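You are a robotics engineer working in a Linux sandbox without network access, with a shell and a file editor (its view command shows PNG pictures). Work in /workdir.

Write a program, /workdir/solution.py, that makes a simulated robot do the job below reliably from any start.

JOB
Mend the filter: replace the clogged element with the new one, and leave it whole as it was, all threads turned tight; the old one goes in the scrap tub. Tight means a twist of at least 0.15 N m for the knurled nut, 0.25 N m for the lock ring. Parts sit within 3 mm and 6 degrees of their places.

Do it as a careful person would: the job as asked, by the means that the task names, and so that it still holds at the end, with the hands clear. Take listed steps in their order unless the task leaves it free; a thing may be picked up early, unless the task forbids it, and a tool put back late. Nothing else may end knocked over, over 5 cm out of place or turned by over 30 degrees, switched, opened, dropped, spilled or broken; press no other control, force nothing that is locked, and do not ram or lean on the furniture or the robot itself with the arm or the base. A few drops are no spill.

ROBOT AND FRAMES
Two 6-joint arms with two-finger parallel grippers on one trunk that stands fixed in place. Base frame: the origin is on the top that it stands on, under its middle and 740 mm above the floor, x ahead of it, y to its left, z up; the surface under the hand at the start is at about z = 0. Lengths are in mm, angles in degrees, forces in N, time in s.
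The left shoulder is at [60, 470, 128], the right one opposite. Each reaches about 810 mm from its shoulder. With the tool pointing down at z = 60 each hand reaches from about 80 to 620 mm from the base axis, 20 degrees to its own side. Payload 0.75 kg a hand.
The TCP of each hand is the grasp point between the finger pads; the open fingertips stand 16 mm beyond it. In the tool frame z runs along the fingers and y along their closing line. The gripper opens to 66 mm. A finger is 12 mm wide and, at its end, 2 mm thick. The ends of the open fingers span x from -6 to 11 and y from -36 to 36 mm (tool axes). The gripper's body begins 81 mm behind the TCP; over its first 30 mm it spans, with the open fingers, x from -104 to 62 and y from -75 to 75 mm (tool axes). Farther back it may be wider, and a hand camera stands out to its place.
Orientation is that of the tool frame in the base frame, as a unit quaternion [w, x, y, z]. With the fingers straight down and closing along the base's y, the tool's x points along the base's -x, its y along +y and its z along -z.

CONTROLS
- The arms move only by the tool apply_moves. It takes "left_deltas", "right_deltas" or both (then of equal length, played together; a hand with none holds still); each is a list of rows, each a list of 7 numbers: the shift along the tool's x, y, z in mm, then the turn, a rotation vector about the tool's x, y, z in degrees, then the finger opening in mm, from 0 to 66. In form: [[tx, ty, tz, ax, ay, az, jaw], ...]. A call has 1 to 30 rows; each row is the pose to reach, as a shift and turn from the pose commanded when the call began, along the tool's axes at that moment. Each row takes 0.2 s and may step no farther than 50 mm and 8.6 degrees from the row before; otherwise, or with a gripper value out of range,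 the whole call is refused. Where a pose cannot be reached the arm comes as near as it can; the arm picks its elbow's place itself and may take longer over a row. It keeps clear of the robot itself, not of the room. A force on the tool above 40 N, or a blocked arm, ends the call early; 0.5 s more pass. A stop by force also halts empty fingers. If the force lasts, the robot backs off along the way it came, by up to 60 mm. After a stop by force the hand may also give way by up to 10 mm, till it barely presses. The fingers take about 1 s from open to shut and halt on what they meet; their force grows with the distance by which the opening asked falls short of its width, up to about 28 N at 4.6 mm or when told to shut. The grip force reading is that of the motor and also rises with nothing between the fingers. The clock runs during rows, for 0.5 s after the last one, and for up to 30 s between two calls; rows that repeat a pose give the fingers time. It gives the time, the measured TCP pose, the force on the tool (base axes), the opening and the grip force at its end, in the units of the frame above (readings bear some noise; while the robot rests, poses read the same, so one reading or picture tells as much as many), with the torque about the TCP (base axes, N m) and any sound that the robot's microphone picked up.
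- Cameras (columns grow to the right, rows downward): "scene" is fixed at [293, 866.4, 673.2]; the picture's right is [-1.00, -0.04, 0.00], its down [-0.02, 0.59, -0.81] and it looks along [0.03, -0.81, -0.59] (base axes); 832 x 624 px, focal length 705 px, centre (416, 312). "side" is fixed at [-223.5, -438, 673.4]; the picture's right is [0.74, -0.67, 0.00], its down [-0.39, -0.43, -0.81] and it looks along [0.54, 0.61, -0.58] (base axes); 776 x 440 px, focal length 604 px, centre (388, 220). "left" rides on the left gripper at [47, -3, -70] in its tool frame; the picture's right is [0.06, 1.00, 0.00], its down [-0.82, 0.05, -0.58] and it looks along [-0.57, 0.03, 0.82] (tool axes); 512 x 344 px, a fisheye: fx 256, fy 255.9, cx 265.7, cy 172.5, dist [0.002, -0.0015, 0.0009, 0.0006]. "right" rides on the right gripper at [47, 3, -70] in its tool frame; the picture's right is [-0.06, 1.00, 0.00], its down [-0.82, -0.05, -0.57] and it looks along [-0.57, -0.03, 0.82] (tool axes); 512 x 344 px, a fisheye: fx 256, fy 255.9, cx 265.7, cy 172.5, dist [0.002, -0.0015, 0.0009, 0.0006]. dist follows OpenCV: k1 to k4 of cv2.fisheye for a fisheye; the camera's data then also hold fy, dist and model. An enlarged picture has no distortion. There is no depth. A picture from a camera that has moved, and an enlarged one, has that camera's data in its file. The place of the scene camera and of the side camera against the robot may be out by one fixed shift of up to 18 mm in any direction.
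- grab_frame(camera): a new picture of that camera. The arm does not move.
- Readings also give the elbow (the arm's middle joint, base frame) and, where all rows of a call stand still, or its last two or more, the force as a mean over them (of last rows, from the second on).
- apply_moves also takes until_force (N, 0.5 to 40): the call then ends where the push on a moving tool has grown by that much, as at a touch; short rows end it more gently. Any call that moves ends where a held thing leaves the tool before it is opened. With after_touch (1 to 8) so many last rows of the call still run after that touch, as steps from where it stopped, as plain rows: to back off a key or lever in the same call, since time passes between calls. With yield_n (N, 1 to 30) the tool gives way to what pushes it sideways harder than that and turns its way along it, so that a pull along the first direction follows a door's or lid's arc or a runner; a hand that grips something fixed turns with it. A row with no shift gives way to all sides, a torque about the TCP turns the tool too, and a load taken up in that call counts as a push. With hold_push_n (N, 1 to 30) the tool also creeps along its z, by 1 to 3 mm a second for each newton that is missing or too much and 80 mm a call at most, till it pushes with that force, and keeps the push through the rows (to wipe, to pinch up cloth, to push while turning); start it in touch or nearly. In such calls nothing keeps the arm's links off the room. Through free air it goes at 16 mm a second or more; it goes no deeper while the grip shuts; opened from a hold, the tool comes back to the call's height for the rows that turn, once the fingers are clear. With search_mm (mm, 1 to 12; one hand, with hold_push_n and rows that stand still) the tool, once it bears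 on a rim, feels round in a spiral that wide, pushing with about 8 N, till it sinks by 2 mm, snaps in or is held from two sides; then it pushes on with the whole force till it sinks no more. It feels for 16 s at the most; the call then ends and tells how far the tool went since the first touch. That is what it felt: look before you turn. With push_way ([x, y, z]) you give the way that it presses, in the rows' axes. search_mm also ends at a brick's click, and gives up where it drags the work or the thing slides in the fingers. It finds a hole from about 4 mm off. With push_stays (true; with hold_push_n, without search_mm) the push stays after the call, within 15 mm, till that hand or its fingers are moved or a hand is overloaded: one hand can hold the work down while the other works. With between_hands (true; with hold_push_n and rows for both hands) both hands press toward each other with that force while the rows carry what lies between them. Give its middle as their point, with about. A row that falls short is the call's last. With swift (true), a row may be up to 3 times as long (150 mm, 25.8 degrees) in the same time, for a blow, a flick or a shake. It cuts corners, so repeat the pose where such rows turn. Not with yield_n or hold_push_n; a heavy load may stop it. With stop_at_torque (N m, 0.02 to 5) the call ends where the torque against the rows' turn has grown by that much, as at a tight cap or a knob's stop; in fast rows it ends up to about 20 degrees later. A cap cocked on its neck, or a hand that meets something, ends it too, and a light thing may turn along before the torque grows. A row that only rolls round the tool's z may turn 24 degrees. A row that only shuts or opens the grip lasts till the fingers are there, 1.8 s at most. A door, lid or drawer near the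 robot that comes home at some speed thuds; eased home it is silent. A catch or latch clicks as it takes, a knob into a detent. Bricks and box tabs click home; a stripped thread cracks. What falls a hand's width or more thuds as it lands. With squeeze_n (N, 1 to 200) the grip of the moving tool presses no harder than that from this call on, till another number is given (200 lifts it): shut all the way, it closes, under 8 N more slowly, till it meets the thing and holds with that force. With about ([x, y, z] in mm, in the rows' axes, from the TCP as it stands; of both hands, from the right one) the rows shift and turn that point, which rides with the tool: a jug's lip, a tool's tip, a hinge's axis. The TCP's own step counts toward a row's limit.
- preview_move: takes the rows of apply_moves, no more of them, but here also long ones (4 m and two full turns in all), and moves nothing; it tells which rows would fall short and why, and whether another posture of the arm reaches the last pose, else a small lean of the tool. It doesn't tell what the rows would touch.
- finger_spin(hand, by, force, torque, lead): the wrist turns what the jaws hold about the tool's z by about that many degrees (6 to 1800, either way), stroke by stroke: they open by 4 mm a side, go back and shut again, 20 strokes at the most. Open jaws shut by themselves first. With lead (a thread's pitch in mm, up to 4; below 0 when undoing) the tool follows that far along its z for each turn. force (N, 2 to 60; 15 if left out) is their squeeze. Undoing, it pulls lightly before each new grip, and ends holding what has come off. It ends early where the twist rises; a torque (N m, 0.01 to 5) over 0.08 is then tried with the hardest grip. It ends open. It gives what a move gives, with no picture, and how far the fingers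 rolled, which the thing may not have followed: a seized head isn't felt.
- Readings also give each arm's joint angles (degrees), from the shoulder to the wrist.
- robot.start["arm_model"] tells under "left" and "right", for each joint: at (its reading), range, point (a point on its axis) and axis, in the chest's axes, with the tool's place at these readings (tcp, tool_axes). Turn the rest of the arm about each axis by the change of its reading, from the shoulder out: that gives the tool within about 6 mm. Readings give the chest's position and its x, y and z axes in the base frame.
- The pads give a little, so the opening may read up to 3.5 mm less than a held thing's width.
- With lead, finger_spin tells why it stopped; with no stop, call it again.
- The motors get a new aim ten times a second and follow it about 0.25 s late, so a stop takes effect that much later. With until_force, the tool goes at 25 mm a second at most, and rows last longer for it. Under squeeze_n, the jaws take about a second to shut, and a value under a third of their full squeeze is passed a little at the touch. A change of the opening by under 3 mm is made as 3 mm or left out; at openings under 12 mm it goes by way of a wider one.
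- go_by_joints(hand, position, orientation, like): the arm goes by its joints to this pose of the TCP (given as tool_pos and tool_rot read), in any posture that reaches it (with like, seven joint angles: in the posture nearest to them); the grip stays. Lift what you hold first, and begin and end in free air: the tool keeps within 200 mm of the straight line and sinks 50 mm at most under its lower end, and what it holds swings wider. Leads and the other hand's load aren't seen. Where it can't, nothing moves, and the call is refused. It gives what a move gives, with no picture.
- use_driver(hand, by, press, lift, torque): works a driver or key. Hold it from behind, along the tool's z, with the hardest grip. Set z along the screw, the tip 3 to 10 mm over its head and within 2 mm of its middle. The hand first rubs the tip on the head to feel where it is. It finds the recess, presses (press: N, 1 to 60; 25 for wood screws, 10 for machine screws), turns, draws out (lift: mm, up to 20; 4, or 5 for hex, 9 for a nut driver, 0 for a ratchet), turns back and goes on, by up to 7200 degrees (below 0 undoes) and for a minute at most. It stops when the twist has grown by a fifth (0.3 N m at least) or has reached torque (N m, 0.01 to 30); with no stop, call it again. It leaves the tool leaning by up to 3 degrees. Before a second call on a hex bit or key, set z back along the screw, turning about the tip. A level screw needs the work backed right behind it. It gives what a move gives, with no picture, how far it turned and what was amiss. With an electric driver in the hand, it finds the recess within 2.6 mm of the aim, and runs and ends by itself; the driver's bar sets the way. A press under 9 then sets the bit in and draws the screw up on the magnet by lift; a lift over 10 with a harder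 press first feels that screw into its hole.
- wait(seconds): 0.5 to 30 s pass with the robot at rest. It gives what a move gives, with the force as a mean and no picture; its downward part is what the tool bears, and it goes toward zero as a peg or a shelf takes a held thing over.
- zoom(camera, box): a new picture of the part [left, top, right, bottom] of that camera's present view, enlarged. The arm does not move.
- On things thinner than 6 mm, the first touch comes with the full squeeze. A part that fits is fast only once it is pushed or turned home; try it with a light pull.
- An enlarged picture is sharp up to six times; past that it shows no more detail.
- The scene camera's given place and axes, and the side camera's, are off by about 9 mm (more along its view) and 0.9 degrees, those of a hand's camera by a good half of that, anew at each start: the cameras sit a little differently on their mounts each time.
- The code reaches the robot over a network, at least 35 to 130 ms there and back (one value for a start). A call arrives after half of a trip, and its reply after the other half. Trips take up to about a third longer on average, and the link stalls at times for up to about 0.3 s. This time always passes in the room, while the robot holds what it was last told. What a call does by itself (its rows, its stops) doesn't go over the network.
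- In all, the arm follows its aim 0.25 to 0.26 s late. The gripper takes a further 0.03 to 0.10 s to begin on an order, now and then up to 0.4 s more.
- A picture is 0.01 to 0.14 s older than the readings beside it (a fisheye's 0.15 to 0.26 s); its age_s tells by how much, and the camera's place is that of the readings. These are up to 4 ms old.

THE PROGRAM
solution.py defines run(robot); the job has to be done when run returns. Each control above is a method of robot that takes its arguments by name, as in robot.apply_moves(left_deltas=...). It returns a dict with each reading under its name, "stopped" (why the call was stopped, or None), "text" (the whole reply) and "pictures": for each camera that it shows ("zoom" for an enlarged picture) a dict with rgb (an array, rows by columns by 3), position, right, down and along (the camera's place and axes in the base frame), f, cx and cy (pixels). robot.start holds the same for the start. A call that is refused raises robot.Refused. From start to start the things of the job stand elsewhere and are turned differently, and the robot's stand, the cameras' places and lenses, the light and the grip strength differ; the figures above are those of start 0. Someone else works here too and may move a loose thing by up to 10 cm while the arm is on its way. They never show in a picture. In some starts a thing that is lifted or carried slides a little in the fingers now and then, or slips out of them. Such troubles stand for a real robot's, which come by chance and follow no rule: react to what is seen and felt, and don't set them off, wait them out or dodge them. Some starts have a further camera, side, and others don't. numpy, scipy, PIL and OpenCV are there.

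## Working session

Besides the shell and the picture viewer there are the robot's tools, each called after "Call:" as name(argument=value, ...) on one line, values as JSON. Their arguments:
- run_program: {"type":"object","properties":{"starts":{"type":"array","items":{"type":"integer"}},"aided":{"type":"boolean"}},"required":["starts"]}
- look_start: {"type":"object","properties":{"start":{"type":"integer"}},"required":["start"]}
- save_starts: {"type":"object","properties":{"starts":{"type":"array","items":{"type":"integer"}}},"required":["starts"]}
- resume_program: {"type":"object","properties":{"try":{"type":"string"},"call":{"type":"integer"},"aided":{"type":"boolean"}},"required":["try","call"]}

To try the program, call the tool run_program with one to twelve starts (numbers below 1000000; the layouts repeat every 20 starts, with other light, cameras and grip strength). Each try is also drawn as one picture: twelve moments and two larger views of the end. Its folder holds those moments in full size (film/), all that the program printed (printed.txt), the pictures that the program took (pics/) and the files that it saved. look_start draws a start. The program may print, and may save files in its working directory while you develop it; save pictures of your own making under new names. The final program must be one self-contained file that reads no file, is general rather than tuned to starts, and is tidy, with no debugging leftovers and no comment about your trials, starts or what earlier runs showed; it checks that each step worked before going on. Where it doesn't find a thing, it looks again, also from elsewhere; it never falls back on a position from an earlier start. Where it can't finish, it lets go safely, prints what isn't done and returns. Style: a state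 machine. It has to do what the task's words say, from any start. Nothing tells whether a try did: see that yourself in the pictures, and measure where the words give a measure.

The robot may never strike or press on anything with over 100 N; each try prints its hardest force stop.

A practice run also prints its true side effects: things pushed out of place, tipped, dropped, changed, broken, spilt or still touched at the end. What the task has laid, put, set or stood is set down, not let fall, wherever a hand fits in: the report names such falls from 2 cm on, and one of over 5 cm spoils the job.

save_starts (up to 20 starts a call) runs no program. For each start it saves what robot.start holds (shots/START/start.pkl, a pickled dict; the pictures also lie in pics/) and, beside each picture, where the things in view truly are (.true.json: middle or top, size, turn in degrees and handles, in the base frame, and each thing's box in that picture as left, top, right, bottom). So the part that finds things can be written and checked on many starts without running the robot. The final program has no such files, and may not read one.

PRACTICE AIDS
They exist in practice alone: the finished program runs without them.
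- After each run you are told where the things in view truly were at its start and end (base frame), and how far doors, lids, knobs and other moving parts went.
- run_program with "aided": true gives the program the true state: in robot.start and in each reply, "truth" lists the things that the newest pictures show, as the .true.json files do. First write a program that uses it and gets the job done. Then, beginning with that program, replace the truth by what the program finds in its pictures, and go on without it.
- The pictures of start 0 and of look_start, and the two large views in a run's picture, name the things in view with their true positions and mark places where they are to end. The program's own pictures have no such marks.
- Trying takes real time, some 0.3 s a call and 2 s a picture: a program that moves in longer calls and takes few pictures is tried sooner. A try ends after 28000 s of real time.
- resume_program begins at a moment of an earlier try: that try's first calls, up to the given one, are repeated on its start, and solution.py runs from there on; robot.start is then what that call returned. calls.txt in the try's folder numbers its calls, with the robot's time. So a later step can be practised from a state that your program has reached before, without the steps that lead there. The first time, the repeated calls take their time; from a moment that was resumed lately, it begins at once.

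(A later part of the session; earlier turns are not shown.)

```bash
cd /workdir && cat src/e_hands.py
```

```text
# ---------------------------------------------------------------- handling

def grip_point(part, foot, R):
    """Where the TCP is when the tool, turned by R, grips an upright part."""
    return foot + (part.hold + 3.5 * flat(R[:, 2])) * UP - R @ part.pad


def standoff(part):
    """How far back along its fingers the hand stands to look at a part."""
    return part.height - part.hold + 38


class Hands:
    """Finding, gripping, carrying and setting down."""

    STATIONS = ((-40, 290), (15, 270), (-68, 380), (-35, 380))      # bearings and distances from the left shoulder

    def __init__(self, robot):
        self.robot, self.bench = robot, Bench()
        self.left, self.right = self.arms = [Arm(robot, side, self.bench) for side in ('left', 'right')]

    # -- looking

    @staticmethod
    def station(arm, bearing, distance, z=280., roll=0.):
        """A pose over the table, given for the left arm and mirrored for the right."""
        bearing *= 1 if arm.side == 'left' else -1
        return Pose(at(arm.chain.shoulder + distance * along(bearing), z), facing(bearing, 0, roll))

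    def rest_pose(self, arm):
        return self.station(arm, -15, 240, 310)

    def use(self, arm):
        """Gets the other arm out of the way of this one."""
        for other in self.arms:
            if other is not arm and np.linalg.norm(other.goal.p - self.rest_pose(other).p) > 30:
                other.travel(*self.rest_pose(other))
        return arm

    def review(self, arm):
        """Takes a wide picture, follows the things that have been moved, and tells whether there were any."""
        view, moved = arm.look(), False
        for thing, pose in list(self.bench.places.items()):
            if thing.missing(view, pose) and not self.bench.hides(view.p, pose.p, thing):
                moved = True
                del self.bench.places[thing]
                self.spot(view, thing)
        self.bench.record(view)
        return moved

    def spot(self, view, thing):
        fit = self.bench.locate(view, thing)
        if fit:
            self.bench.places[thing] = Pose(fit.p, fit.R)
        return fit is not None

    def seek(self, thing, last=None):
        """Looks for a thing from more and more places, beginning with those near its last one."""
        stops = [(arm, self.station(arm, *station)) for arm in self.arms for station in self.STATIONS if not arm.load]
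        if last is not None:
            stops.sort(key=lambda stop: flat(stop[1].p - last))
        for (arm, (p, R)), roll in product(stops, (0, 115, -115)):
            self.use(arm).travel(p, turn([0, 0, roll]) @ R)
            if self.spot(arm.look(), thing):
                return
        raise Setback(f'the {thing.name} is not to be found')

    def viewpoint(self, arm, point, distance, roll=0.):
        """A pose from which the camera sees a point between the fingers, as steeply as the arm can."""
        for tilt in (0, 10, 20, 30, 45, 60):
            R = facing(arm.bearing(point), tilt, roll)
            p = point - R @ [-0.12 * distance, 0, distance]
            q = arm.posture(p, R)
            if q is not None and clearance(arm.balls(q, OPEN, arm.load), self.bench.columns()) > 20:
                return Pose(p, R)
        raise Setback(f'the {arm.side} camera cannot be brought there')

    def place_of(self, thing):
        if thing not in self.bench.places:
            self.seek(thing)
        return self.bench.places[thing]

    def confirm(self, arm, thing):
        """Measures a thing's place from close by, and tells whether it is about where it was thought to be."""
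        before = self.bench.places[thing]
        fit = self.bench.locate(arm.look(thing.corners(before, 18)), thing, before, 25)
        if fit:
            self.bench.places[thing] = Pose(fit.p, fit.R)
            return flat(fit.p - before.p) < 8
        del self.bench.places[thing]
        if not self.spot(arm.look(), thing):
            self.seek(thing, before.p)
        return False

    def check_grip(self, arm):
        """Measures where the held part is in the fingers."""
        part, foot, tilt = arm.load
        view = arm.look(part.corners(Pose(arm.foot, arm.R @ facing(0, tilt).T), 10))
        if arm.gap < part.width - 7:
            raise Setback(f'the {part.name} has left the hand')
        fit = Fit(view, part.free_outline, Pose(arm.foot, arm.R @ facing(0, tilt).T), [8, .5, 8, .01, .01, .01], 9, arm.R, part.hold)
        if fit.share > 0.3:
            arm.load = Load(part, arm.R.T @ (fit.p - arm.p), tilt)

    # -- planning

    def plan_grip(self, arm, part, foot, tilt):
        """The best tool orientation of this tilt for a part at a place, and its merit: mostly the room round the hand."""
        columns, best = self.bench.columns(but=part), (-np.inf, None)
        for swing in (0, 15, -15, 30, -30, 50, -50, 70, -70, 90, -90, 120, -120):
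            if best[0] >= 20 - 0.05 * abs(swing):
                break
            R = facing(arm.bearing(foot) + swing, tilt)
            p = grip_point(part, foot, R)
            postures = [arm.posture(p + shift, R, margin=6) for shift in (0, -standoff(part) * R[:, 2], 60 * UP)]
            if all(q is not None for q in postures):
                room = min(20, *(clearance(arm.balls(q, part.width + 16), columns) for q in postures))
                best = max(best, (room - 0.05 * abs(swing), R), key=lambda entry: entry[0])
        return best

    def plan_carry(self, arm, part, feet, tilts=None):
        """The best tilt for gripping a part at all of some places, and its merit."""
        best = (-np.inf, None)
        for tilt in tilts or part.tilts:
            if best[0] < 20 - 0.15 * tilt:
                merit = min(self.plan_grip(arm, part, foot, tilt)[0] for foot in feet) - 0.15 * tilt
                best = max(best, (merit, tilt), key=lambda entry: entry[0])
        return best

    def free_spots(self, part, wish, usable):
        """Spots that leave room round a part, the best first: those near the wished one."""
        spots, columns = self.bench.cells.reshape(-1, 3), self.bench.columns(but=part)
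        spots = spots[usable(spots)]
        wanted = np.where(columns[:, 3] > 80, 125, 110 if part.height > 80 else 55)
        lack = (wanted + columns[:, 2] - flat(spots[:, None, :2] - columns[:, :2])).max(1)
        return spots[np.argsort(8 * np.maximum(lack, 0) + flat(spots - wish))]

    def parking_spot(self, part):
        """Small parts stand between the filter and the left shoulder, tall ones well to the side."""
        shoulder, centre = self.left.chain.shoulder, self.bench.filter.p
        wish = shoulder + 260 * along(15) if part.height > 80 else centre + 190 * unit(at(shoulder - centre, 0))
        return self.free_spots(part, wish, lambda spots: np.abs(flat(spots - shoulder) - 320) < 100)[0]

    # -- moving things

    def grip(self, arm, part, foot, tilt):
        """Shuts the fingers on a part that stands between them."""
        arm.set_jaw(0, squeeze_n=part.squeeze)
        if not -5 < arm.gap - part.width < 2:
            raise Setback(f'the fingers have missed the {part.name}')
        arm.load = Load(part, arm.R.T @ (foot - arm.p), tilt)

    def release(self, arm):
        """Lets the arm relax where it is, and opens the fingers."""
        part, arm.load, arm.aim = arm.load.part, None, arm.q
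        arm.play([arm.aim])
        arm.set_jaw(part.width + 16)

    def pick(self, arm, part, tilt):
        """Lifts a part off the table. Tells False, with nothing done, if it turns out to stand elsewhere."""
        R = self.plan_grip(arm, part, self.bench.places[part].p, tilt)[1]
        self.use(arm).set_jaw(part.width + 16)
        arm.travel(grip_point(part, self.bench.places[part].p, R) - standoff(part) * R[:, 2], R)
        if not self.confirm(arm, part):
            return False
        foot = self.bench.places[part].p
        arm.move(grip_point(part, foot, R) - 10 * R[:, 2], step=8)
        arm.settle(1, 2)
        arm.move(grip_point(part, foot, R), step=2.5)
        arm.settle(1, 1)
        self.grip(arm, part, foot, tilt)
        del self.bench.places[part]
        arm.carry(foot + 25 * UP, step=6)
        self.check_grip(arm)
        return True

    def fetch(self, part):
        """Has the left hand take up a part from the table."""
        for attempt in range(6):
            merit, tilt = self.plan_carry(self.left, part, [self.place_of(part).p])
            if merit < -8 or merit < 10 and attempt < 2 and self.plan_carry(self.right, part, [self.place_of(part).p])[0] > merit + 6:
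                self.hand_over(part)
            elif self.pick(self.left, part, tilt):
                return
        raise Setback(f'the {part.name} could not be taken up')

    def hold_over(self, arm, spot, height):
        """Brings the held part upright to a height over a spot on the table."""
        part, foot, tilt = arm.load
        R = self.plan_grip(arm, part, spot, tilt)[1]
        if R is None:
            raise Setback(f'the {arm.side} arm cannot set the {part.name} down there')
        self.use(arm).travel(spot + height * UP - R @ foot, R)

    def set_down(self, arm, spot):
        """Lowers the held part onto a spot right under it, lets go and draws back."""
        part = arm.load.part
        self.check_grip(arm)
        arm.carry(spot + 4 * UP, step=6)
        arm.carry(spot - 4 * UP, step=2)
        if arm.foot[2] > spot[2] + 4:
            arm.carry(spot - 9 * UP, step=2)
        if arm.foot[2] > spot[2] + 5:
            raise Setback(f'the {part.name} does not come down on the table')
        self.bench.places[part] = Pose(at(arm.foot, spot[2]), UPRIGHT)
        self.release(arm)
        arm.move(arm.p - standoff(part) * arm.R[:, 2], step=8)

    def park(self, arm, choose):
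        """Stands the held part on the spot that choose gives."""
        part = arm.load.part
        for _ in range(3):
            spot = choose(part)
            self.hold_over(arm, spot, 25)
            if not self.review(arm):
                break
        self.set_down(arm, spot)
        self.confirm(arm, part)

    def handover_spot(self, part, giver, tilt):
        """A spot where one arm can stand a part for the other, and its merit."""
        taker = self.arms[giver is self.left]
        shoulders = [arm.chain.shoulder for arm in self.arms]
        spots = self.free_spots(part, np.mean(shoulders, 0) + [150, 0, 0], lambda s: np.all([flat(s - p) < 600 for p in shoulders], 0))
        merits = [min(self.plan_grip(giver, part, spot, tilt)[0], self.plan_carry(taker, part, [spot])[0]) for spot in spots[:24:3]]
        return spots[:24:3][np.argmax(np.minimum(merits, 12))]

    def hand_over(self, part):
        """Has the right hand bring a part into the left one's reach."""
        merit, tilt = self.plan_carry(self.right, part, [self.bench.places[part].p])
        if merit < -8:
            raise Setback(f'no hand has room to grip the {part.name}')
        if self.pick(self.right, part, tilt):
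            self.park(self.right, lambda held: self.handover_spot(held, self.right, tilt))
```

```bash
cd /workdir && cat src/f_job.py
```

```text
# ---------------------------------------------------------------- the job

class Job(Hands):
    """The state machine. Each state does one step, checks it, and returns the name of the next."""

    def __init__(self, robot):
        super().__init__(robot)
        self.views, self.stud_seen = [], []
        self.tight = {NUT: True, BOWL: True}
        self.scrapped = False

    @property
    def centre(self):
        return self.bench.filter.p

    @property
    def yaw(self):
        """The left arm's heading at the filter."""
        return self.left.bearing(self.centre)

    @property
    def stud(self):
        """The stud's place, as measured on the parts that came off it."""
        return at(np.mean(self.stud_seen + [self.centre], axis=0), 0)

    @property
    def top(self):
        """The height of the filter as it stands."""
        return 176 if BOWL in self.bench.stack else 152

    # -- survey

    def find_filter(self):
        """A rough pose of the filter, from the fixed cameras or from the left hand's."""
        def pictures():
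            yield self.robot.start['pictures'].values()
            for station, roll in product(self.STATIONS, (0, 115, -115)):
                self.left.move(*self.station(self.left, *station, 310, roll))
                yield [self.robot.grab_frame(camera=camera)['pictures'][camera] for camera in ('left', 'scene')]

        for batch in pictures():
            fits = [fit for fit in (self.bench.locate(View(picture), FILTER) for picture in batch) if fit and fit.count > 90]
            if fits:
                best = max(fits, key=lambda fit: fit.count)
                return Pose(at(np.median([fit.p for fit in fits], axis=0), 0), turn([0, 0, heading(best.R[:, 0])]))
        raise Setback('the filter is not to be found')

    def glance(self, arm):
        """Takes a wide picture for the map."""
        self.views.append((arm, arm.q, arm.look()))
        return self.views[-1][2]

    def sight(self, calibration):
        fit = self.bench.locate(self.glance(calibration.arm), calibration.thing, calibration.landmark(), 90)
        if fit:
            calibration.sight(Pose(fit.p, fit.R))

    def draw_map(self):
        """Finds the loose things and the bare table in the wide pictures."""
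        for arm, q, view in self.views:
            view.p, view.R = arm.camera_pose(q)
        for thing in (TUB, NEW):
            fits = [(arm.offset.any(), fit.count * fit.share / np.linalg.norm(fit.p - view.p), Pose(fit.p, fit.R))
                    for arm, _, view in self.views for fit in [self.bench.locate(view, thing)] if fit]
            if fits:
                self.bench.places[thing] = max(fits, key=lambda entry: entry[:2])[2]
        self.bench.bare[:] = False
        for _, _, view in self.views:
            self.bench.record(view)

    def gauge_left(self):
        """Measures the left arm's errors, and the filter's place, from the poses that the work will need."""
        arm = self.left
        for each in self.arms:
            each.resync()
        self.right.move(*self.rest_pose(self.right))
        calibration = Calibration(arm, FILTER, self.find_filter(), 30)

        def go(back, z, tilt, roll=0, swing=0):
            centre = calibration.landmark().p
            yaw = arm.bearing(centre) + swing
            arm.move(at(centre - back * along(yaw), z), facing(yaw, tilt, roll))

        for pose in ((40, 280, 8), (0, 245, 4, 110), (0, 245, 4, -110)):
            go(*pose)
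            self.sight(calibration)
        calibration.check(2)
        go(110, 230, 0)
        calibration.sight_fingers()
        calibration.sight()
        go(75, 100, 45, swing=25)
        calibration.sight(outline=FILTER.plate)
        go(110, 230, 0)
        go(0, 230, 0)
        calibration.sight()
        calibration.check(6)
        self.bench.filter = calibration.landmark()
        return 'survey'

    def survey(self):
        for arm, stations in ((self.left, self.STATIONS[:2]), (self.right, self.STATIONS[2:])):
            for station, roll in zip(np.repeat(stations, 3, axis=0), (-115, 0, 115, 115, 0, -115)):
                arm.move(*self.station(arm, *station, roll=roll))
                self.glance(arm)
            if arm is self.left:
                arm.move(*self.rest_pose(arm))
        self.draw_map()
        return 'gauge_right'

    def gauge_right(self):
        """Measures the right arm's errors on the tub."""
        arm = self.right
        calibration = Calibration(arm, TUB, self.place_of(TUB), 15)
        for distance, roll in ((250, -100), (250, 100), (230, 0), (170, 0)):
            self.use(arm).travel(*self.viewpoint(arm, at(calibration.landmark().p, TUB.height), distance, roll))
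            self.sight(calibration)
        arm.travel(*self.rest_pose(arm))
        calibration.sight_fingers()
        calibration.check(4)
        self.draw_map()
        self.views.clear()
        return 'choose'

    def choose(self):
        """Picks the next step from what is on the filter and in the hands."""
        stack = self.bench.stack
        if OLD in stack:
            if self.left.load:
                return 'put_aside'
            if stack[-1] is NUT:
                return 'undo_nut'
            return 'undo_ring' if stack[-1] is BOWL and self.tight[BOWL] else 'take_off'
        if not self.scrapped:
            return 'scrap'
        if stack and not self.tight.get(stack[-1], True):
            return 'tighten_nut' if stack[-1] is NUT else 'tighten_ring'
        return 'put_on' if GUARD not in stack else 'inspect'

    # -- taking apart

    def reach_for(self, part, foot, R):
        """Brings the open fingers down round a part on the filter."""
        arm, p = self.use(self.left), grip_point(part, foot, R)
        arm.set_jaw(part.width + 14)
        arm.travel(at(p, self.top + 35), R)
        arm.settle(1.5, 4)
        arm.move(p + 8 * UP, step=6)
        arm.settle(1, 2)
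        arm.move(p, step=2.5)
        arm.settle(0.8, 0.8)

    def lift_clear(self):
        """Lifts the held part straight off the filter."""
        arm, part = self.left, self.left.load.part
        height = self.top + (26 if part is BOWL else 14)
        arm.carry(at(self.stud, arm.foot[2] + 15), step=3)
        arm.carry(at(self.stud, height), step=7)
        if arm.foot[2] < height - 8:
            raise Setback(f'the {part.name} does not come off')
        self.check_grip(arm)
        self.bench.stack.remove(part)

    def take_off(self):
        arm, part = self.left, self.bench.stack[-1]
        foot, tilt = at(self.stud, part.seat), part.tilts[0]
        if part is OLD:
            merit, best = self.plan_carry(arm, OLD, [self.place_of(TUB).p + TUB.floor * UP], OLD.tilts[:2])
            tilt = best if merit > 0 else tilt
        self.reach_for(part, foot, facing(self.yaw, tilt))
        self.grip(arm, part, foot, tilt)
        if part in (BAFFLE, SEAL):
            self.check_grip(arm)
            self.stud_seen.append(arm.foot)
        self.lift_clear()
        return 'choose'

    def put_aside(self):
        self.park(self.left, self.parking_spot)
        return 'choose'

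    def ring_pose(self, swing, z, back=0.):
        """The fingers come at the ring aslant, from a heading that is swing more than the arm's own."""
        R = facing(self.yaw + swing, 45)
        return Pose(at(self.centre - back * along(self.yaw + swing), z) - R @ [3, 0, 7], R)

    def sweep(self, start, end, z, back=0., step=8., **options):
        """Swings the hand round the ring."""
        swings = np.linspace(start, end, int(abs(end - start) / step) + 2)[1:]
        self.left.follow(self.left.along_poses(self.left.aim, [self.ring_pose(swing, z, back) for swing in swings]), **options)

    def come_to_ring(self, z):
        arm = self.use(self.left)
        arm.set_jaw(OPEN)
        arm.travel(*self.ring_pose(RING.swings[0], 100, 70))
        arm.move(*self.ring_pose(RING.swings[0], z, 25), step=12)

    def grip_ring(self, swing, z):
        arm = self.left
        arm.move(*self.ring_pose(swing, z), step=8)
        arm.settle(1.5, 1.5)
        arm.set_jaw(0, squeeze_n=RING.squeeze)
        if not -5 < arm.gap - RING.width < 2:
            raise Setback('the fingers have missed the lock ring')

    def swing_back(self, start, end, z):
        """Lets go of the ring and swings round it at a distance."""
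        self.left.set_jaw(OPEN)
        self.left.move(*self.ring_pose(start, z, 25), step=12)
        if start != end:
            self.sweep(start, end, z, 25)

    def gives_way(self):
        """Pulls lightly upward on what the fingers hold, and tells whether it came along."""
        arm = self.left
        p, before = arm.goal.p, arm.p[2]
        arm.move(p + 8 * UP, step=4)
        rise = arm.p[2] - before
        arm.move(p, step=4)
        self.rise = rise
        return rise > 4.2

    def undo_ring(self):
        (near, far), z = RING.swings, RING.hold
        self.come_to_ring(z)
        for stroke in range(24):
            self.grip_ring(near, z)
            z = min(z + RING.pitch * (far - near) / 360, RING.hold + 7)
            self.sweep(near, far, z)
            free = stroke > 11 and self.gives_way()
            self.swing_back(far, near, z)
            if free:
                self.left.move(*self.ring_pose(near, 100, 70))
                self.tight[BOWL] = False
                return 'choose'
        raise Setback('the lock ring does not come loose')

    def undo_nut(self):
        arm, foot = self.left, at(self.stud, NUT.seat)
        self.reach_for(NUT, foot, facing(self.yaw, 0, -150))
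        self.tight[NUT] = False
        for stroke in range(16):
            self.grip(arm, NUT, foot, 0)
            arm.roll(300)
            foot[2] = min(foot[2] + 300 / 360, NUT.seat + 7)
            if stroke > 6 and self.gives_way():
                self.lift_clear()
                arm.roll(-150)
                return 'choose'
            arm.load = None
            arm.set_jaw(NUT.width + 12)
            arm.roll(-300)
            arm.move(grip_point(NUT, foot, arm.goal.R))
            arm.settle(1, 1)
        raise Setback('the nut does not come loose')

    def scrap(self):
        """Stands the old element in the tub, with the hand that has room there."""
        spot = self.place_of(TUB).p + TUB.floor * UP
        arm = next((arm for arm in self.arms if arm.load), None)
        if arm is None:
            place = self.place_of(OLD).p
            plans = [(*self.plan_carry(arm, OLD, feet), arm) for feet in ([place, spot], [place]) for arm in self.arms]
            merit, tilt, arm = max(plans[:2], key=lambda plan: plan[0])
            if merit < -5:
                merit, tilt, arm = max(plans[2:], key=lambda plan: plan[0])
            self.pick(arm, OLD, tilt)
        elif self.plan_grip(arm, OLD, spot, arm.load.tilt)[0] < -1:
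            self.park(arm, lambda part: self.handover_spot(part, arm, arm.load.tilt))
        else:
            self.use(arm).travel(*self.viewpoint(arm, spot, 220))
            if self.confirm(arm, TUB):
                spot = self.bench.places[TUB].p + TUB.floor * UP
                self.hold_over(arm, spot, 60)
                self.set_down(arm, spot)
                del self.bench.places[OLD]
                self.scrapped = True
        return 'choose'

    # -- building up

    def put_on(self):
        arm, part = self.left, (NEW, SEAL, BAFFLE, NUT, BOWL, GUARD)[len(self.bench.stack)]
        if not arm.load:
            self.fetch(part)
            return 'choose'
        entry = {BOWL: 139, GUARD: 164}.get(part, 150)
        height = self.top + (26 if part is BOWL else 14)

        def upright():
            return facing(self.yaw + (20 if arm.load.tilt > 22 else 0), arm.load.tilt, 150 if part is NUT else 0)

        self.use(arm).travel(at(self.stud, height) - upright() @ arm.load.foot, upright())
        self.check_grip(arm)
        depth = min(10, entry - part.seat) if part is not NUT else 7
        for shift in (0 * UP, *(2.2 * around(6))):
            arm.carry(at(self.stud + shift, entry + 6), step=3)
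            arm.settle(0.5, 1.5, arm.load.foot)
            arm.carry(at(self.stud + shift, entry - depth), step=2)
            if arm.foot[2] < entry - depth / 2 + (part is NUT):
                break
        else:
            raise Setback(f'the {part.name} does not go on')
        if part is NUT:
            return 'start_nut'
        arm.carry(at(self.stud, part.seat + 6), step=4)
        arm.carry(at(self.stud, part.seat - 3), step=2)
        if part is GUARD:
            return 'push_guard'
        if arm.foot[2] > part.seat + 2.5:
            raise Setback(f'the {part.name} does not go down to its seat')
        self.release(arm)
        self.bench.stack.append(part)
        arm.move(at(arm.p, self.top + 35), step=8)
        return 'choose'
```

```bash
cd /workdir && cat dev/hooks.py dev/s3.py dev/s2.py dev/off.py dev/mk.sh dev/sub.py dev/cls.py; ls runs | tail -20
```

```text
# ======== development hooks
import os, pickle, time, sys, traceback, warnings
warnings.filterwarnings('ignore')
np.set_printoptions(precision=2, suppress=True, linewidth=220)
LOG = []; FILE = open('log.txt', 'w'); NOW = [0.]; TRUTH = {}; KEEP = [True]
def say(*a): print(f'{NOW[0]:5.0f}', *a, file=FILE, flush=True)
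THINGS = [FILTER, TUB, GUARD, BOWL, NUT, BAFFLE, SEAL, OLD, NEW]
TNAME = {'bowl': 'clear filter bowl'}
class Proxy:
    def __init__(s, robot, start=None, n=0):
        s._r, s.start, s.n, s.Refused = robot, start or robot.start, n, robot.Refused
    def __getattr__(s, name):
        def f(*a, **k):
            s.n += 1; r = getattr(s._r, name)(*a, **k); s.last = r if 'left_tool_pos' in r else s.__dict__.get('last')
            NOW[0] = r.get('time') or NOW[0]
            for t in r.get('truth') or []:
                if 'centre' in t: TRUTH[t['name']] = dict(t, time=NOW[0])
            if name not in ('zoom', 'grab_frame'):
                odd = [l for l in r['text'].split('\n') if not l.startswith(('left_', 'right_', 'time', 'chest', 'left joints allow', 'right joints allow'))]
                if odd: say('   NOTE', s.n, ' | '.join(odd)[:400])
            return r
        return f
def tr(name):
    t = TRUTH.get(TNAME.get(name, name))
    return '' if t is None else f"[truth {t['centre'][:2]} z{t['foot_top_z'][0]} yaw {t['yaw']} tilt {t['tilt']} age {NOW[0] - t['time']:.0f}]"
def tshow(job, *names, cam='left'):
    job.robot.grab_frame(camera=cam); say('    ', *[n + tr(n) for n in names])
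def show(a, tag=''):
    r = a.robot.last; p, R = a.goal
    say(f"  {tag:12s} p={a.p} dp={a.p-p} dR={turn_of(a.R@R.T)} q6={a.q[5]:.1f} F={np.array(r[a.side+'_ft_force'])} M={a.moment} gap={a.gap}", f'foot={a.foot}' if a.load else '')
def hook(cls, name, before=None, after=None):
    f = getattr(cls, name)
    def g(self, *a, **k):
        if before: before(self, *a, **k)
        r = f(self, *a, **k)
        if after: after(self, r, *a, **k)
        return r
    setattr(cls, name, g)
def keep(arm, view, *a, **k):
    view.id = len(LOG)
    LOG.append(dict(tag=f'{len(LOG)} {NOW[0]:.0f}s {sys._getframe(2).f_code.co_name}', png=cv2.imencode('.png', view.image.astype(np.uint8))[1], f=view.f, centre=view.centre, p=view.p, R=view.R, fisheye=view.fisheye, tp=arm.p, tR=arm.R, gap=arm.gap, load=arm.load and (arm.load.part.name, arm.load.foot, arm.load.tilt)))
hook(Arm, 'look', after=keep)
def save(): pickle.dump(LOG, open('views.pkl', 'wb'))
def fs(f): return 'None' if f is None else f"v{getattr(f.view, 'id', '-')} p={f.p} n={f.count} share={f.share:.2f} miss={np.median(f.misses):.2f} x={f.x}"
hook(Calibration, 'note', after=lambda s, r, f, **k: say('  note', s.arm.side, fs(f)) or (k and say('  errors', s.errors)))
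hook(Bench, 'locate', after=lambda s, r, v, t, *a: t is FILTER or r is None and not a or sys._getframe(2).f_code.co_name == 'draw_map' or say('  locate', t.name, fs(r), tr(t.name)))
hook(Hands, 'check_grip', after=lambda s, r, a: say('  grip', a.load.part.name, f'v{len(LOG) - 1}', a.load.foot, f'tilt {a.load.tilt:.1f} gap {a.gap} foot', a.foot, tr(a.load.part.name)))
hook(Hands, 'release', before=lambda s, a: show(a, 'release'))
hook(Hands, 'grip', after=lambda s, r, a, *x: show(a, 'gripped'))
hook(Hands, 'seek', before=lambda s, t, *a: say('  SEEK', t.name))
hook(Hands, 'review', after=lambda s, r, a: r and say('  REVIEW moved', {t.name: p.p for t, p in s.bench.places.items()}))
hook(Hands, 'plan_carry', after=lambda s, r, a, p, f, *x: say('  plan', a.side, p.name, np.array(f).ravel(), f'{r[0]:.1f}', r[1]))
def settled(s, r, *a, **k):
    if NOW[0] - s.t0 > 6: say('   slow settle', f'{NOW[0] - s.t0:.0f}s', s.p - s.goal.p, 'bias', s.bias)
hook(Arm, 'settle', before=lambda s, *a, **k: setattr(s, 't0', NOW[0]), after=settled)
def pack(o):
    if any(o is t for t in THINGS): return ('@thing', THINGS.index(o))
    if isinstance(o, (Pose, Load)): return ('@' + type(o).__name__, [pack(x) for x in o])
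    if isinstance(o, Counter): return ('@Counter', dict(o))
    if isinstance(o, dict): return ('@dict', [(pack(k), pack(v)) for k, v in o.items()])
    if isinstance(o, list): return [pack(x) for x in o]
    return o
def unpack(o):
    if isinstance(o, list): return [unpack(x) for x in o]
    if isinstance(o, tuple) and o and isinstance(o[0], str) and o[0][0] == '@':
        k, v = o
        return THINGS[v] if k == '@thing' else Counter(v) if k == '@Counter' else {unpack(a): unpack(b) for a, b in v} if k == '@dict' else globals()[k[1:]](*unpack(v))
    return o
def state_of(o, skip): return pack({k: v for k, v in o.__dict__.items() if k not in skip})
def checkpoint(job, name):
    start = {k: v for k, v in job.robot.start.items()}
    start['pictures'] = {k: v for k, v in start['pictures'].items() if k in ('left', 'right')}
    if not hasattr(job, '_saved'): pickle.dump(start, open('start.pkl', 'wb')); job._saved = 1
    job.left.take(job.robot.wait(seconds=0.5))
    pickle.dump(dict(n=job.robot.n, state=name, job=state_of(job, ('robot', 'bench', 'left', 'right', 'arms', '_saved')), bench=state_of(job.bench, ('cells', 'spots')),
                     arms=[state_of(a, ('robot', 'bench', 'chain', 'lens')) for a in job.arms]), open(f'cp{job.robot.n}.pkl', 'wb'))
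    say('CHECKPOINT', name, 'call', job.robot.n, [p.name for p in job.bench.stack][-1:])
def restore(robot, run, n):
    d = pickle.load(open(f'/workdir/runs/{run}/cp{n}.pkl', 'rb')); now = robot.start
    job = Job(Proxy(robot, pickle.load(open(f'/workdir/runs/{run}/start.pkl', 'rb')), n)); job.robot.last = now
    job.__dict__.update(unpack(d['job'])); job.bench.__dict__.update(unpack(d['bench']))
    for a, s in zip(job.arms, d['arms']):
        a.__dict__.update(unpack(s)); q = a.q; a.take(now); say('restore', a.side, a.q - q)
        if np.abs(a.q - q).max() > 0.8: a.accept(); a.resync()
    return job, d['state']
def map_png(job):
    b = job.bench; im = np.full((900, 1400, 3), 255, np.uint8); P = lambda x, y: (int(800 - y), int(800 - x))
    for x, y, r, h in b.columns(): cv2.circle(im, P(x, y), int(r), (int(230 - h * .8),) * 3, -1)
    for x, y, r, h in b.known_columns(): cv2.circle(im, P(x, y), int(r), (0, 0, 255), 2)
    cv2.imwrite('map.png', im)
hook(Job, 'gives_way', after=lambda s, r: say('  gives_way', r, s.rise))
hook(Arm, 'carry', after=lambda s, r, f, **k: say('    carry', f, 'miss', s.foot - f, 'F', np.array(s.robot.last[s.side + '_ft_force'])))
def drive(job, state, stop=()):
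    try:
        while state not in stop:
            say('STATE', state); t0 = time.process_time()
            state = getattr(job, state)()
            if time.process_time() - t0 > 20: say('   cpu', time.process_time() - t0)
            if state == 'choose':
                state = job.choose(); checkpoint(job, state); say('   ', *[f'{t.name} {p.p[:2]}' for t, p in job.bench.places.items()])
                if not os.path.exists('map.png'): map_png(job)
        checkpoint(job, state)
    except Exception as e:
        say(traceback.format_exc()); print('FAILED in', state, repr(e))
        for a in job.arms: show(a, a.side); a.look()
        job.robot.grab_frame(camera='scene'); say(*[n + tr(n) + '\n' for n in TRUTH])
    finally: save()
    return state
hook(Calibration, 'check', before=lambda s, n: say('  check', len(s.sightings), np.percentile(np.abs(s.residual(s.errors)), [50, 85, 100]), s.errors))
def run(robot):
    job, state = restore(robot, '022_start12', 577); arm = job.left
    try:
        def log(tag):
            show(arm, tag); tshow(job, 'knurled nut')
        log('start')
        for k in range(3):
            arm.roll(-100); log(f'roll {k}')
        say(job.gives_way(), job.rise); log('pulled')
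        z = 144.2
        for stroke in range(10):
            arm.load = None; arm.set_jaw(36); arm.roll(300); arm.move(grip_point(NUT, at(job.stud, z), arm.goal.R)); arm.settle(1, 1)
            arm.set_jaw(0, squeeze_n=8); show(arm, 'grip')
            for k in range(10 if stroke > 4 else 2):
                arm.roll(-30 if stroke > 4 else -150); log(f'{stroke} {k}')
                if abs(arm.moment[2]) > 0.25: break
            z = max(z - 0.83, 139)
            if abs(arm.moment[2]) > 0.25 or stroke > 7: break
        arm.set_jaw(36); arm.roll(60); arm.set_jaw(0, squeeze_n=28); log('hard')
        for k in range(14):
            arm.roll(-1); log(f'tighten {k}')
            if abs(arm.moment[2]) > 0.42: break
        arm.set_jaw(40); log('open'); arm.move(at(arm.p, 200), step=8)
        job.bench.stack.append(NUT); job.tight[NUT] = True
        checkpoint(job, 'put_on')
    except Exception: say(traceback.format_exc()); return
    drive(job, 'put_on', ('tighten_ring',))
def run(robot):
    drive(Job(Proxy(robot)), 'gauge_left', ('start_nut',))
import pickle,glob,sys
import os
for f in sorted(glob.glob('/workdir/src/*.py')): exec(open(f).read())
np.set_printoptions(precision=2, suppress=True, linewidth=200)
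def mkview(e):
    v=View(dict(rgb=e['rgb'],f=e['f'],cx=e['centre'][0]+.5,cy=e['centre'][1]+.5,position=e['p'],right=e['R'][:,0],down=e['R'][:,1],along=e['R'][:,2],model='fisheye' if e['fisheye'] else None))
    return v
def load(run):
    L=pickle.load(open(glob.glob(f'/workdir/runs/{run}*/views.pkl' if '_' not in run else f'/workdir/runs/{run}/views.pkl')[0],'rb'))
    for e in L:
        if 'png' in e: e['rgb']=cv2.imdecode(e.pop('png'),1)
    return L
def label(e): return cv2.putText(e['rgb'][...,::-1].copy(),e['tag'],(5,20),0,.7,(255,255,255),2)
def overlay(v,outline,p,R,k=2,reach=4):
    im=cv2.resize(v.image.astype(np.uint8)[...,::-1],None,fx=k,fy=k,interpolation=cv2.INTER_CUBIC).copy()
    for e in outline(R.T@(v.p-p)):
        for xy in v.project(p+e.points@R.T): cv2.circle(im,tuple(np.clip((xy+.5)*k,-1e4,1e4).astype(int).tolist()),1,(255,0,255),-1)
    f=Fit(v,outline,Pose(p,R),[1e-3]*6,0); _,pix,_=f.measure(outline,reach)
    for xy in pix: cv2.circle(im,tuple(((xy+.5)*k).astype(int).tolist()),1,(0,255,255),-1)
    return im
def tile(ims,cols,w=None,out='/tmp/m.png'):
    w=w or ims[0].shape[1]; ims=[cv2.resize(i,(w,int(i.shape[0]*w/i.shape[1])),interpolation=cv2.INTER_AREA) for i in ims]; h=max(i.shape[0] for i in ims)
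    W=np.zeros((h*((len(ims)+cols-1)//cols),w*min(cols,len(ims)),3),np.uint8)
    for k,i in enumerate(ims): W[k//cols*h:k//cols*h+i.shape[0],k%cols*w:k%cols*w+w]=i
    cv2.imwrite(out,W)
def offjob(run, n=None):
    """A job restored from a checkpoint, without a robot."""
    src=open('/workdir/dev/hooks.py').read()
    ns=globals(); exec("THINGS = [FILTER, TUB, GUARD, BOWL, NUT, BAFFLE, SEAL, OLD, NEW]\n"+src[src.index('def unpack'):src.index('def state_of')], ns)
    if n is None: n=max(int(f.split('cp')[-1][:-4]) for f in glob.glob(f'/workdir/runs/{run}/cp*.pkl'))
    d=pickle.load(open(f'/workdir/runs/{run}/cp{n}.pkl','rb'))
    class Rb: start=pickle.load(open(f'/workdir/runs/{run}/start.pkl','rb'))
    job=Job(Rb); job.__dict__.update(unpack(d['job'])); job.bench.__dict__.update(unpack(d['bench']))
    for a,s in zip(job.arms,d['arms']): a.__dict__.update(unpack(s))
    return job
#!/bin/bash
cd /workdir; cat src/*.py dev/hooks.py dev/$1.py > solution.py; python3 -m py_compile solution.py
def sub(f,*pairs):
    s=open(f).read()
    for a,b in zip(pairs[::2],pairs[1::2]):
        assert a in s,(f,a); s=s.replace(a,b)
    open(f,'w').write(s)
def between(f,a,b,new):
    s=open(f).read(); i=s.index(a); j=s.index(b,i) if b else len(s)
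    open(f,'w').write(s[:i]+new+s[j:])
PAL={'table':(60,110,60),'black':(0,0,0),'blue':(200,140,60),'deep blue':(255,0,0),'white':(255,255,255),'brown':(30,60,110),'brass':(0,220,220),'orange':(0,130,255),'red':(0,0,255)}
def classes(v):
    im=np.full(v.image.shape,128,np.uint8)
    for k,c in PAL.items(): im[v.mask(k)>0]=c
    return im
020_start12
020_start13
020_start15
020_start2
020_start3
020_start5
020_start7
020_start8
021_start0
021_start12
021_start2
021_start3
021_start5
021_start8
022_start0
022_start12
022_start2
022_start3
022_start5
022_start8
```

Call:
resume_program(try="022_start12", call=577, aided=true)

```text
start 12: the program ran to its end; ended at 1177 s after 188 calls; force stops 0; side effects: none; picture: runs/023_start12/film.png
truly, at the start (base frame, mm): swirl vane middle [270.0, 100.0, 76.0], turned -90.0 degrees; new element middle [370.0, 173.0, 18.0], turned 83.0 degrees; clear filter bowl middle [270.0, 100.0, 120.0], turned -90.0 degrees; knurled nut middle [270.0, 100.0, 145.0], turned -90.0 degrees; lock ring middle [270.0, 100.0, 64.0], turned -90.0 degrees; bowl guard middle [270.0, 100.0, 121.0], turned -90.0 degrees; clogged element middle [270.0, 100.0, 100.0], turned -90.0 degrees; scrap tub top [201.0, -57.0, 4.0], turned 154.0 degrees; scrap tub middle [201.0, -57.0, 23.0], turned 154.0 degrees; leaflet middle [566.0, 185.0, 133.0], turned -75.0 degrees
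truly, at the end (base frame, mm): swirl vane middle [270.0, 100.0, 76.0], turned -90.0 degrees; new element middle [270.0, 99.0, 100.0], turned 81.0 degrees; end seal middle [270.0, 100.0, 122.0], turned -84.0 degrees; baffle disc middle [270.0, 99.0, 133.0], turned -86.0 degrees; clear filter bowl middle [270.0, 99.0, 120.0], turned -92.0 degrees; knurled nut middle [270.0, 100.0, 145.0], turned 130.0 degrees; lock ring middle [270.0, 100.0, 71.0], turned -70.0 degrees; bowl guard middle [319.0, 539.0, 46.0], turned -15.0 degrees; clogged element middle [201.0, -58.0, 22.0], turned -103.0 degrees; scrap tub top [201.0, -57.0, 4.0], turned 154.0 degrees; scrap tub middle [201.0, -57.0, 23.0], turned 154.0 degrees; leaflet middle [566.0, 185.0, 133.0], turned -75.0 degrees; air hose parcel middle [620.0, -430.0, 45.0], turned -85.0 degrees
```

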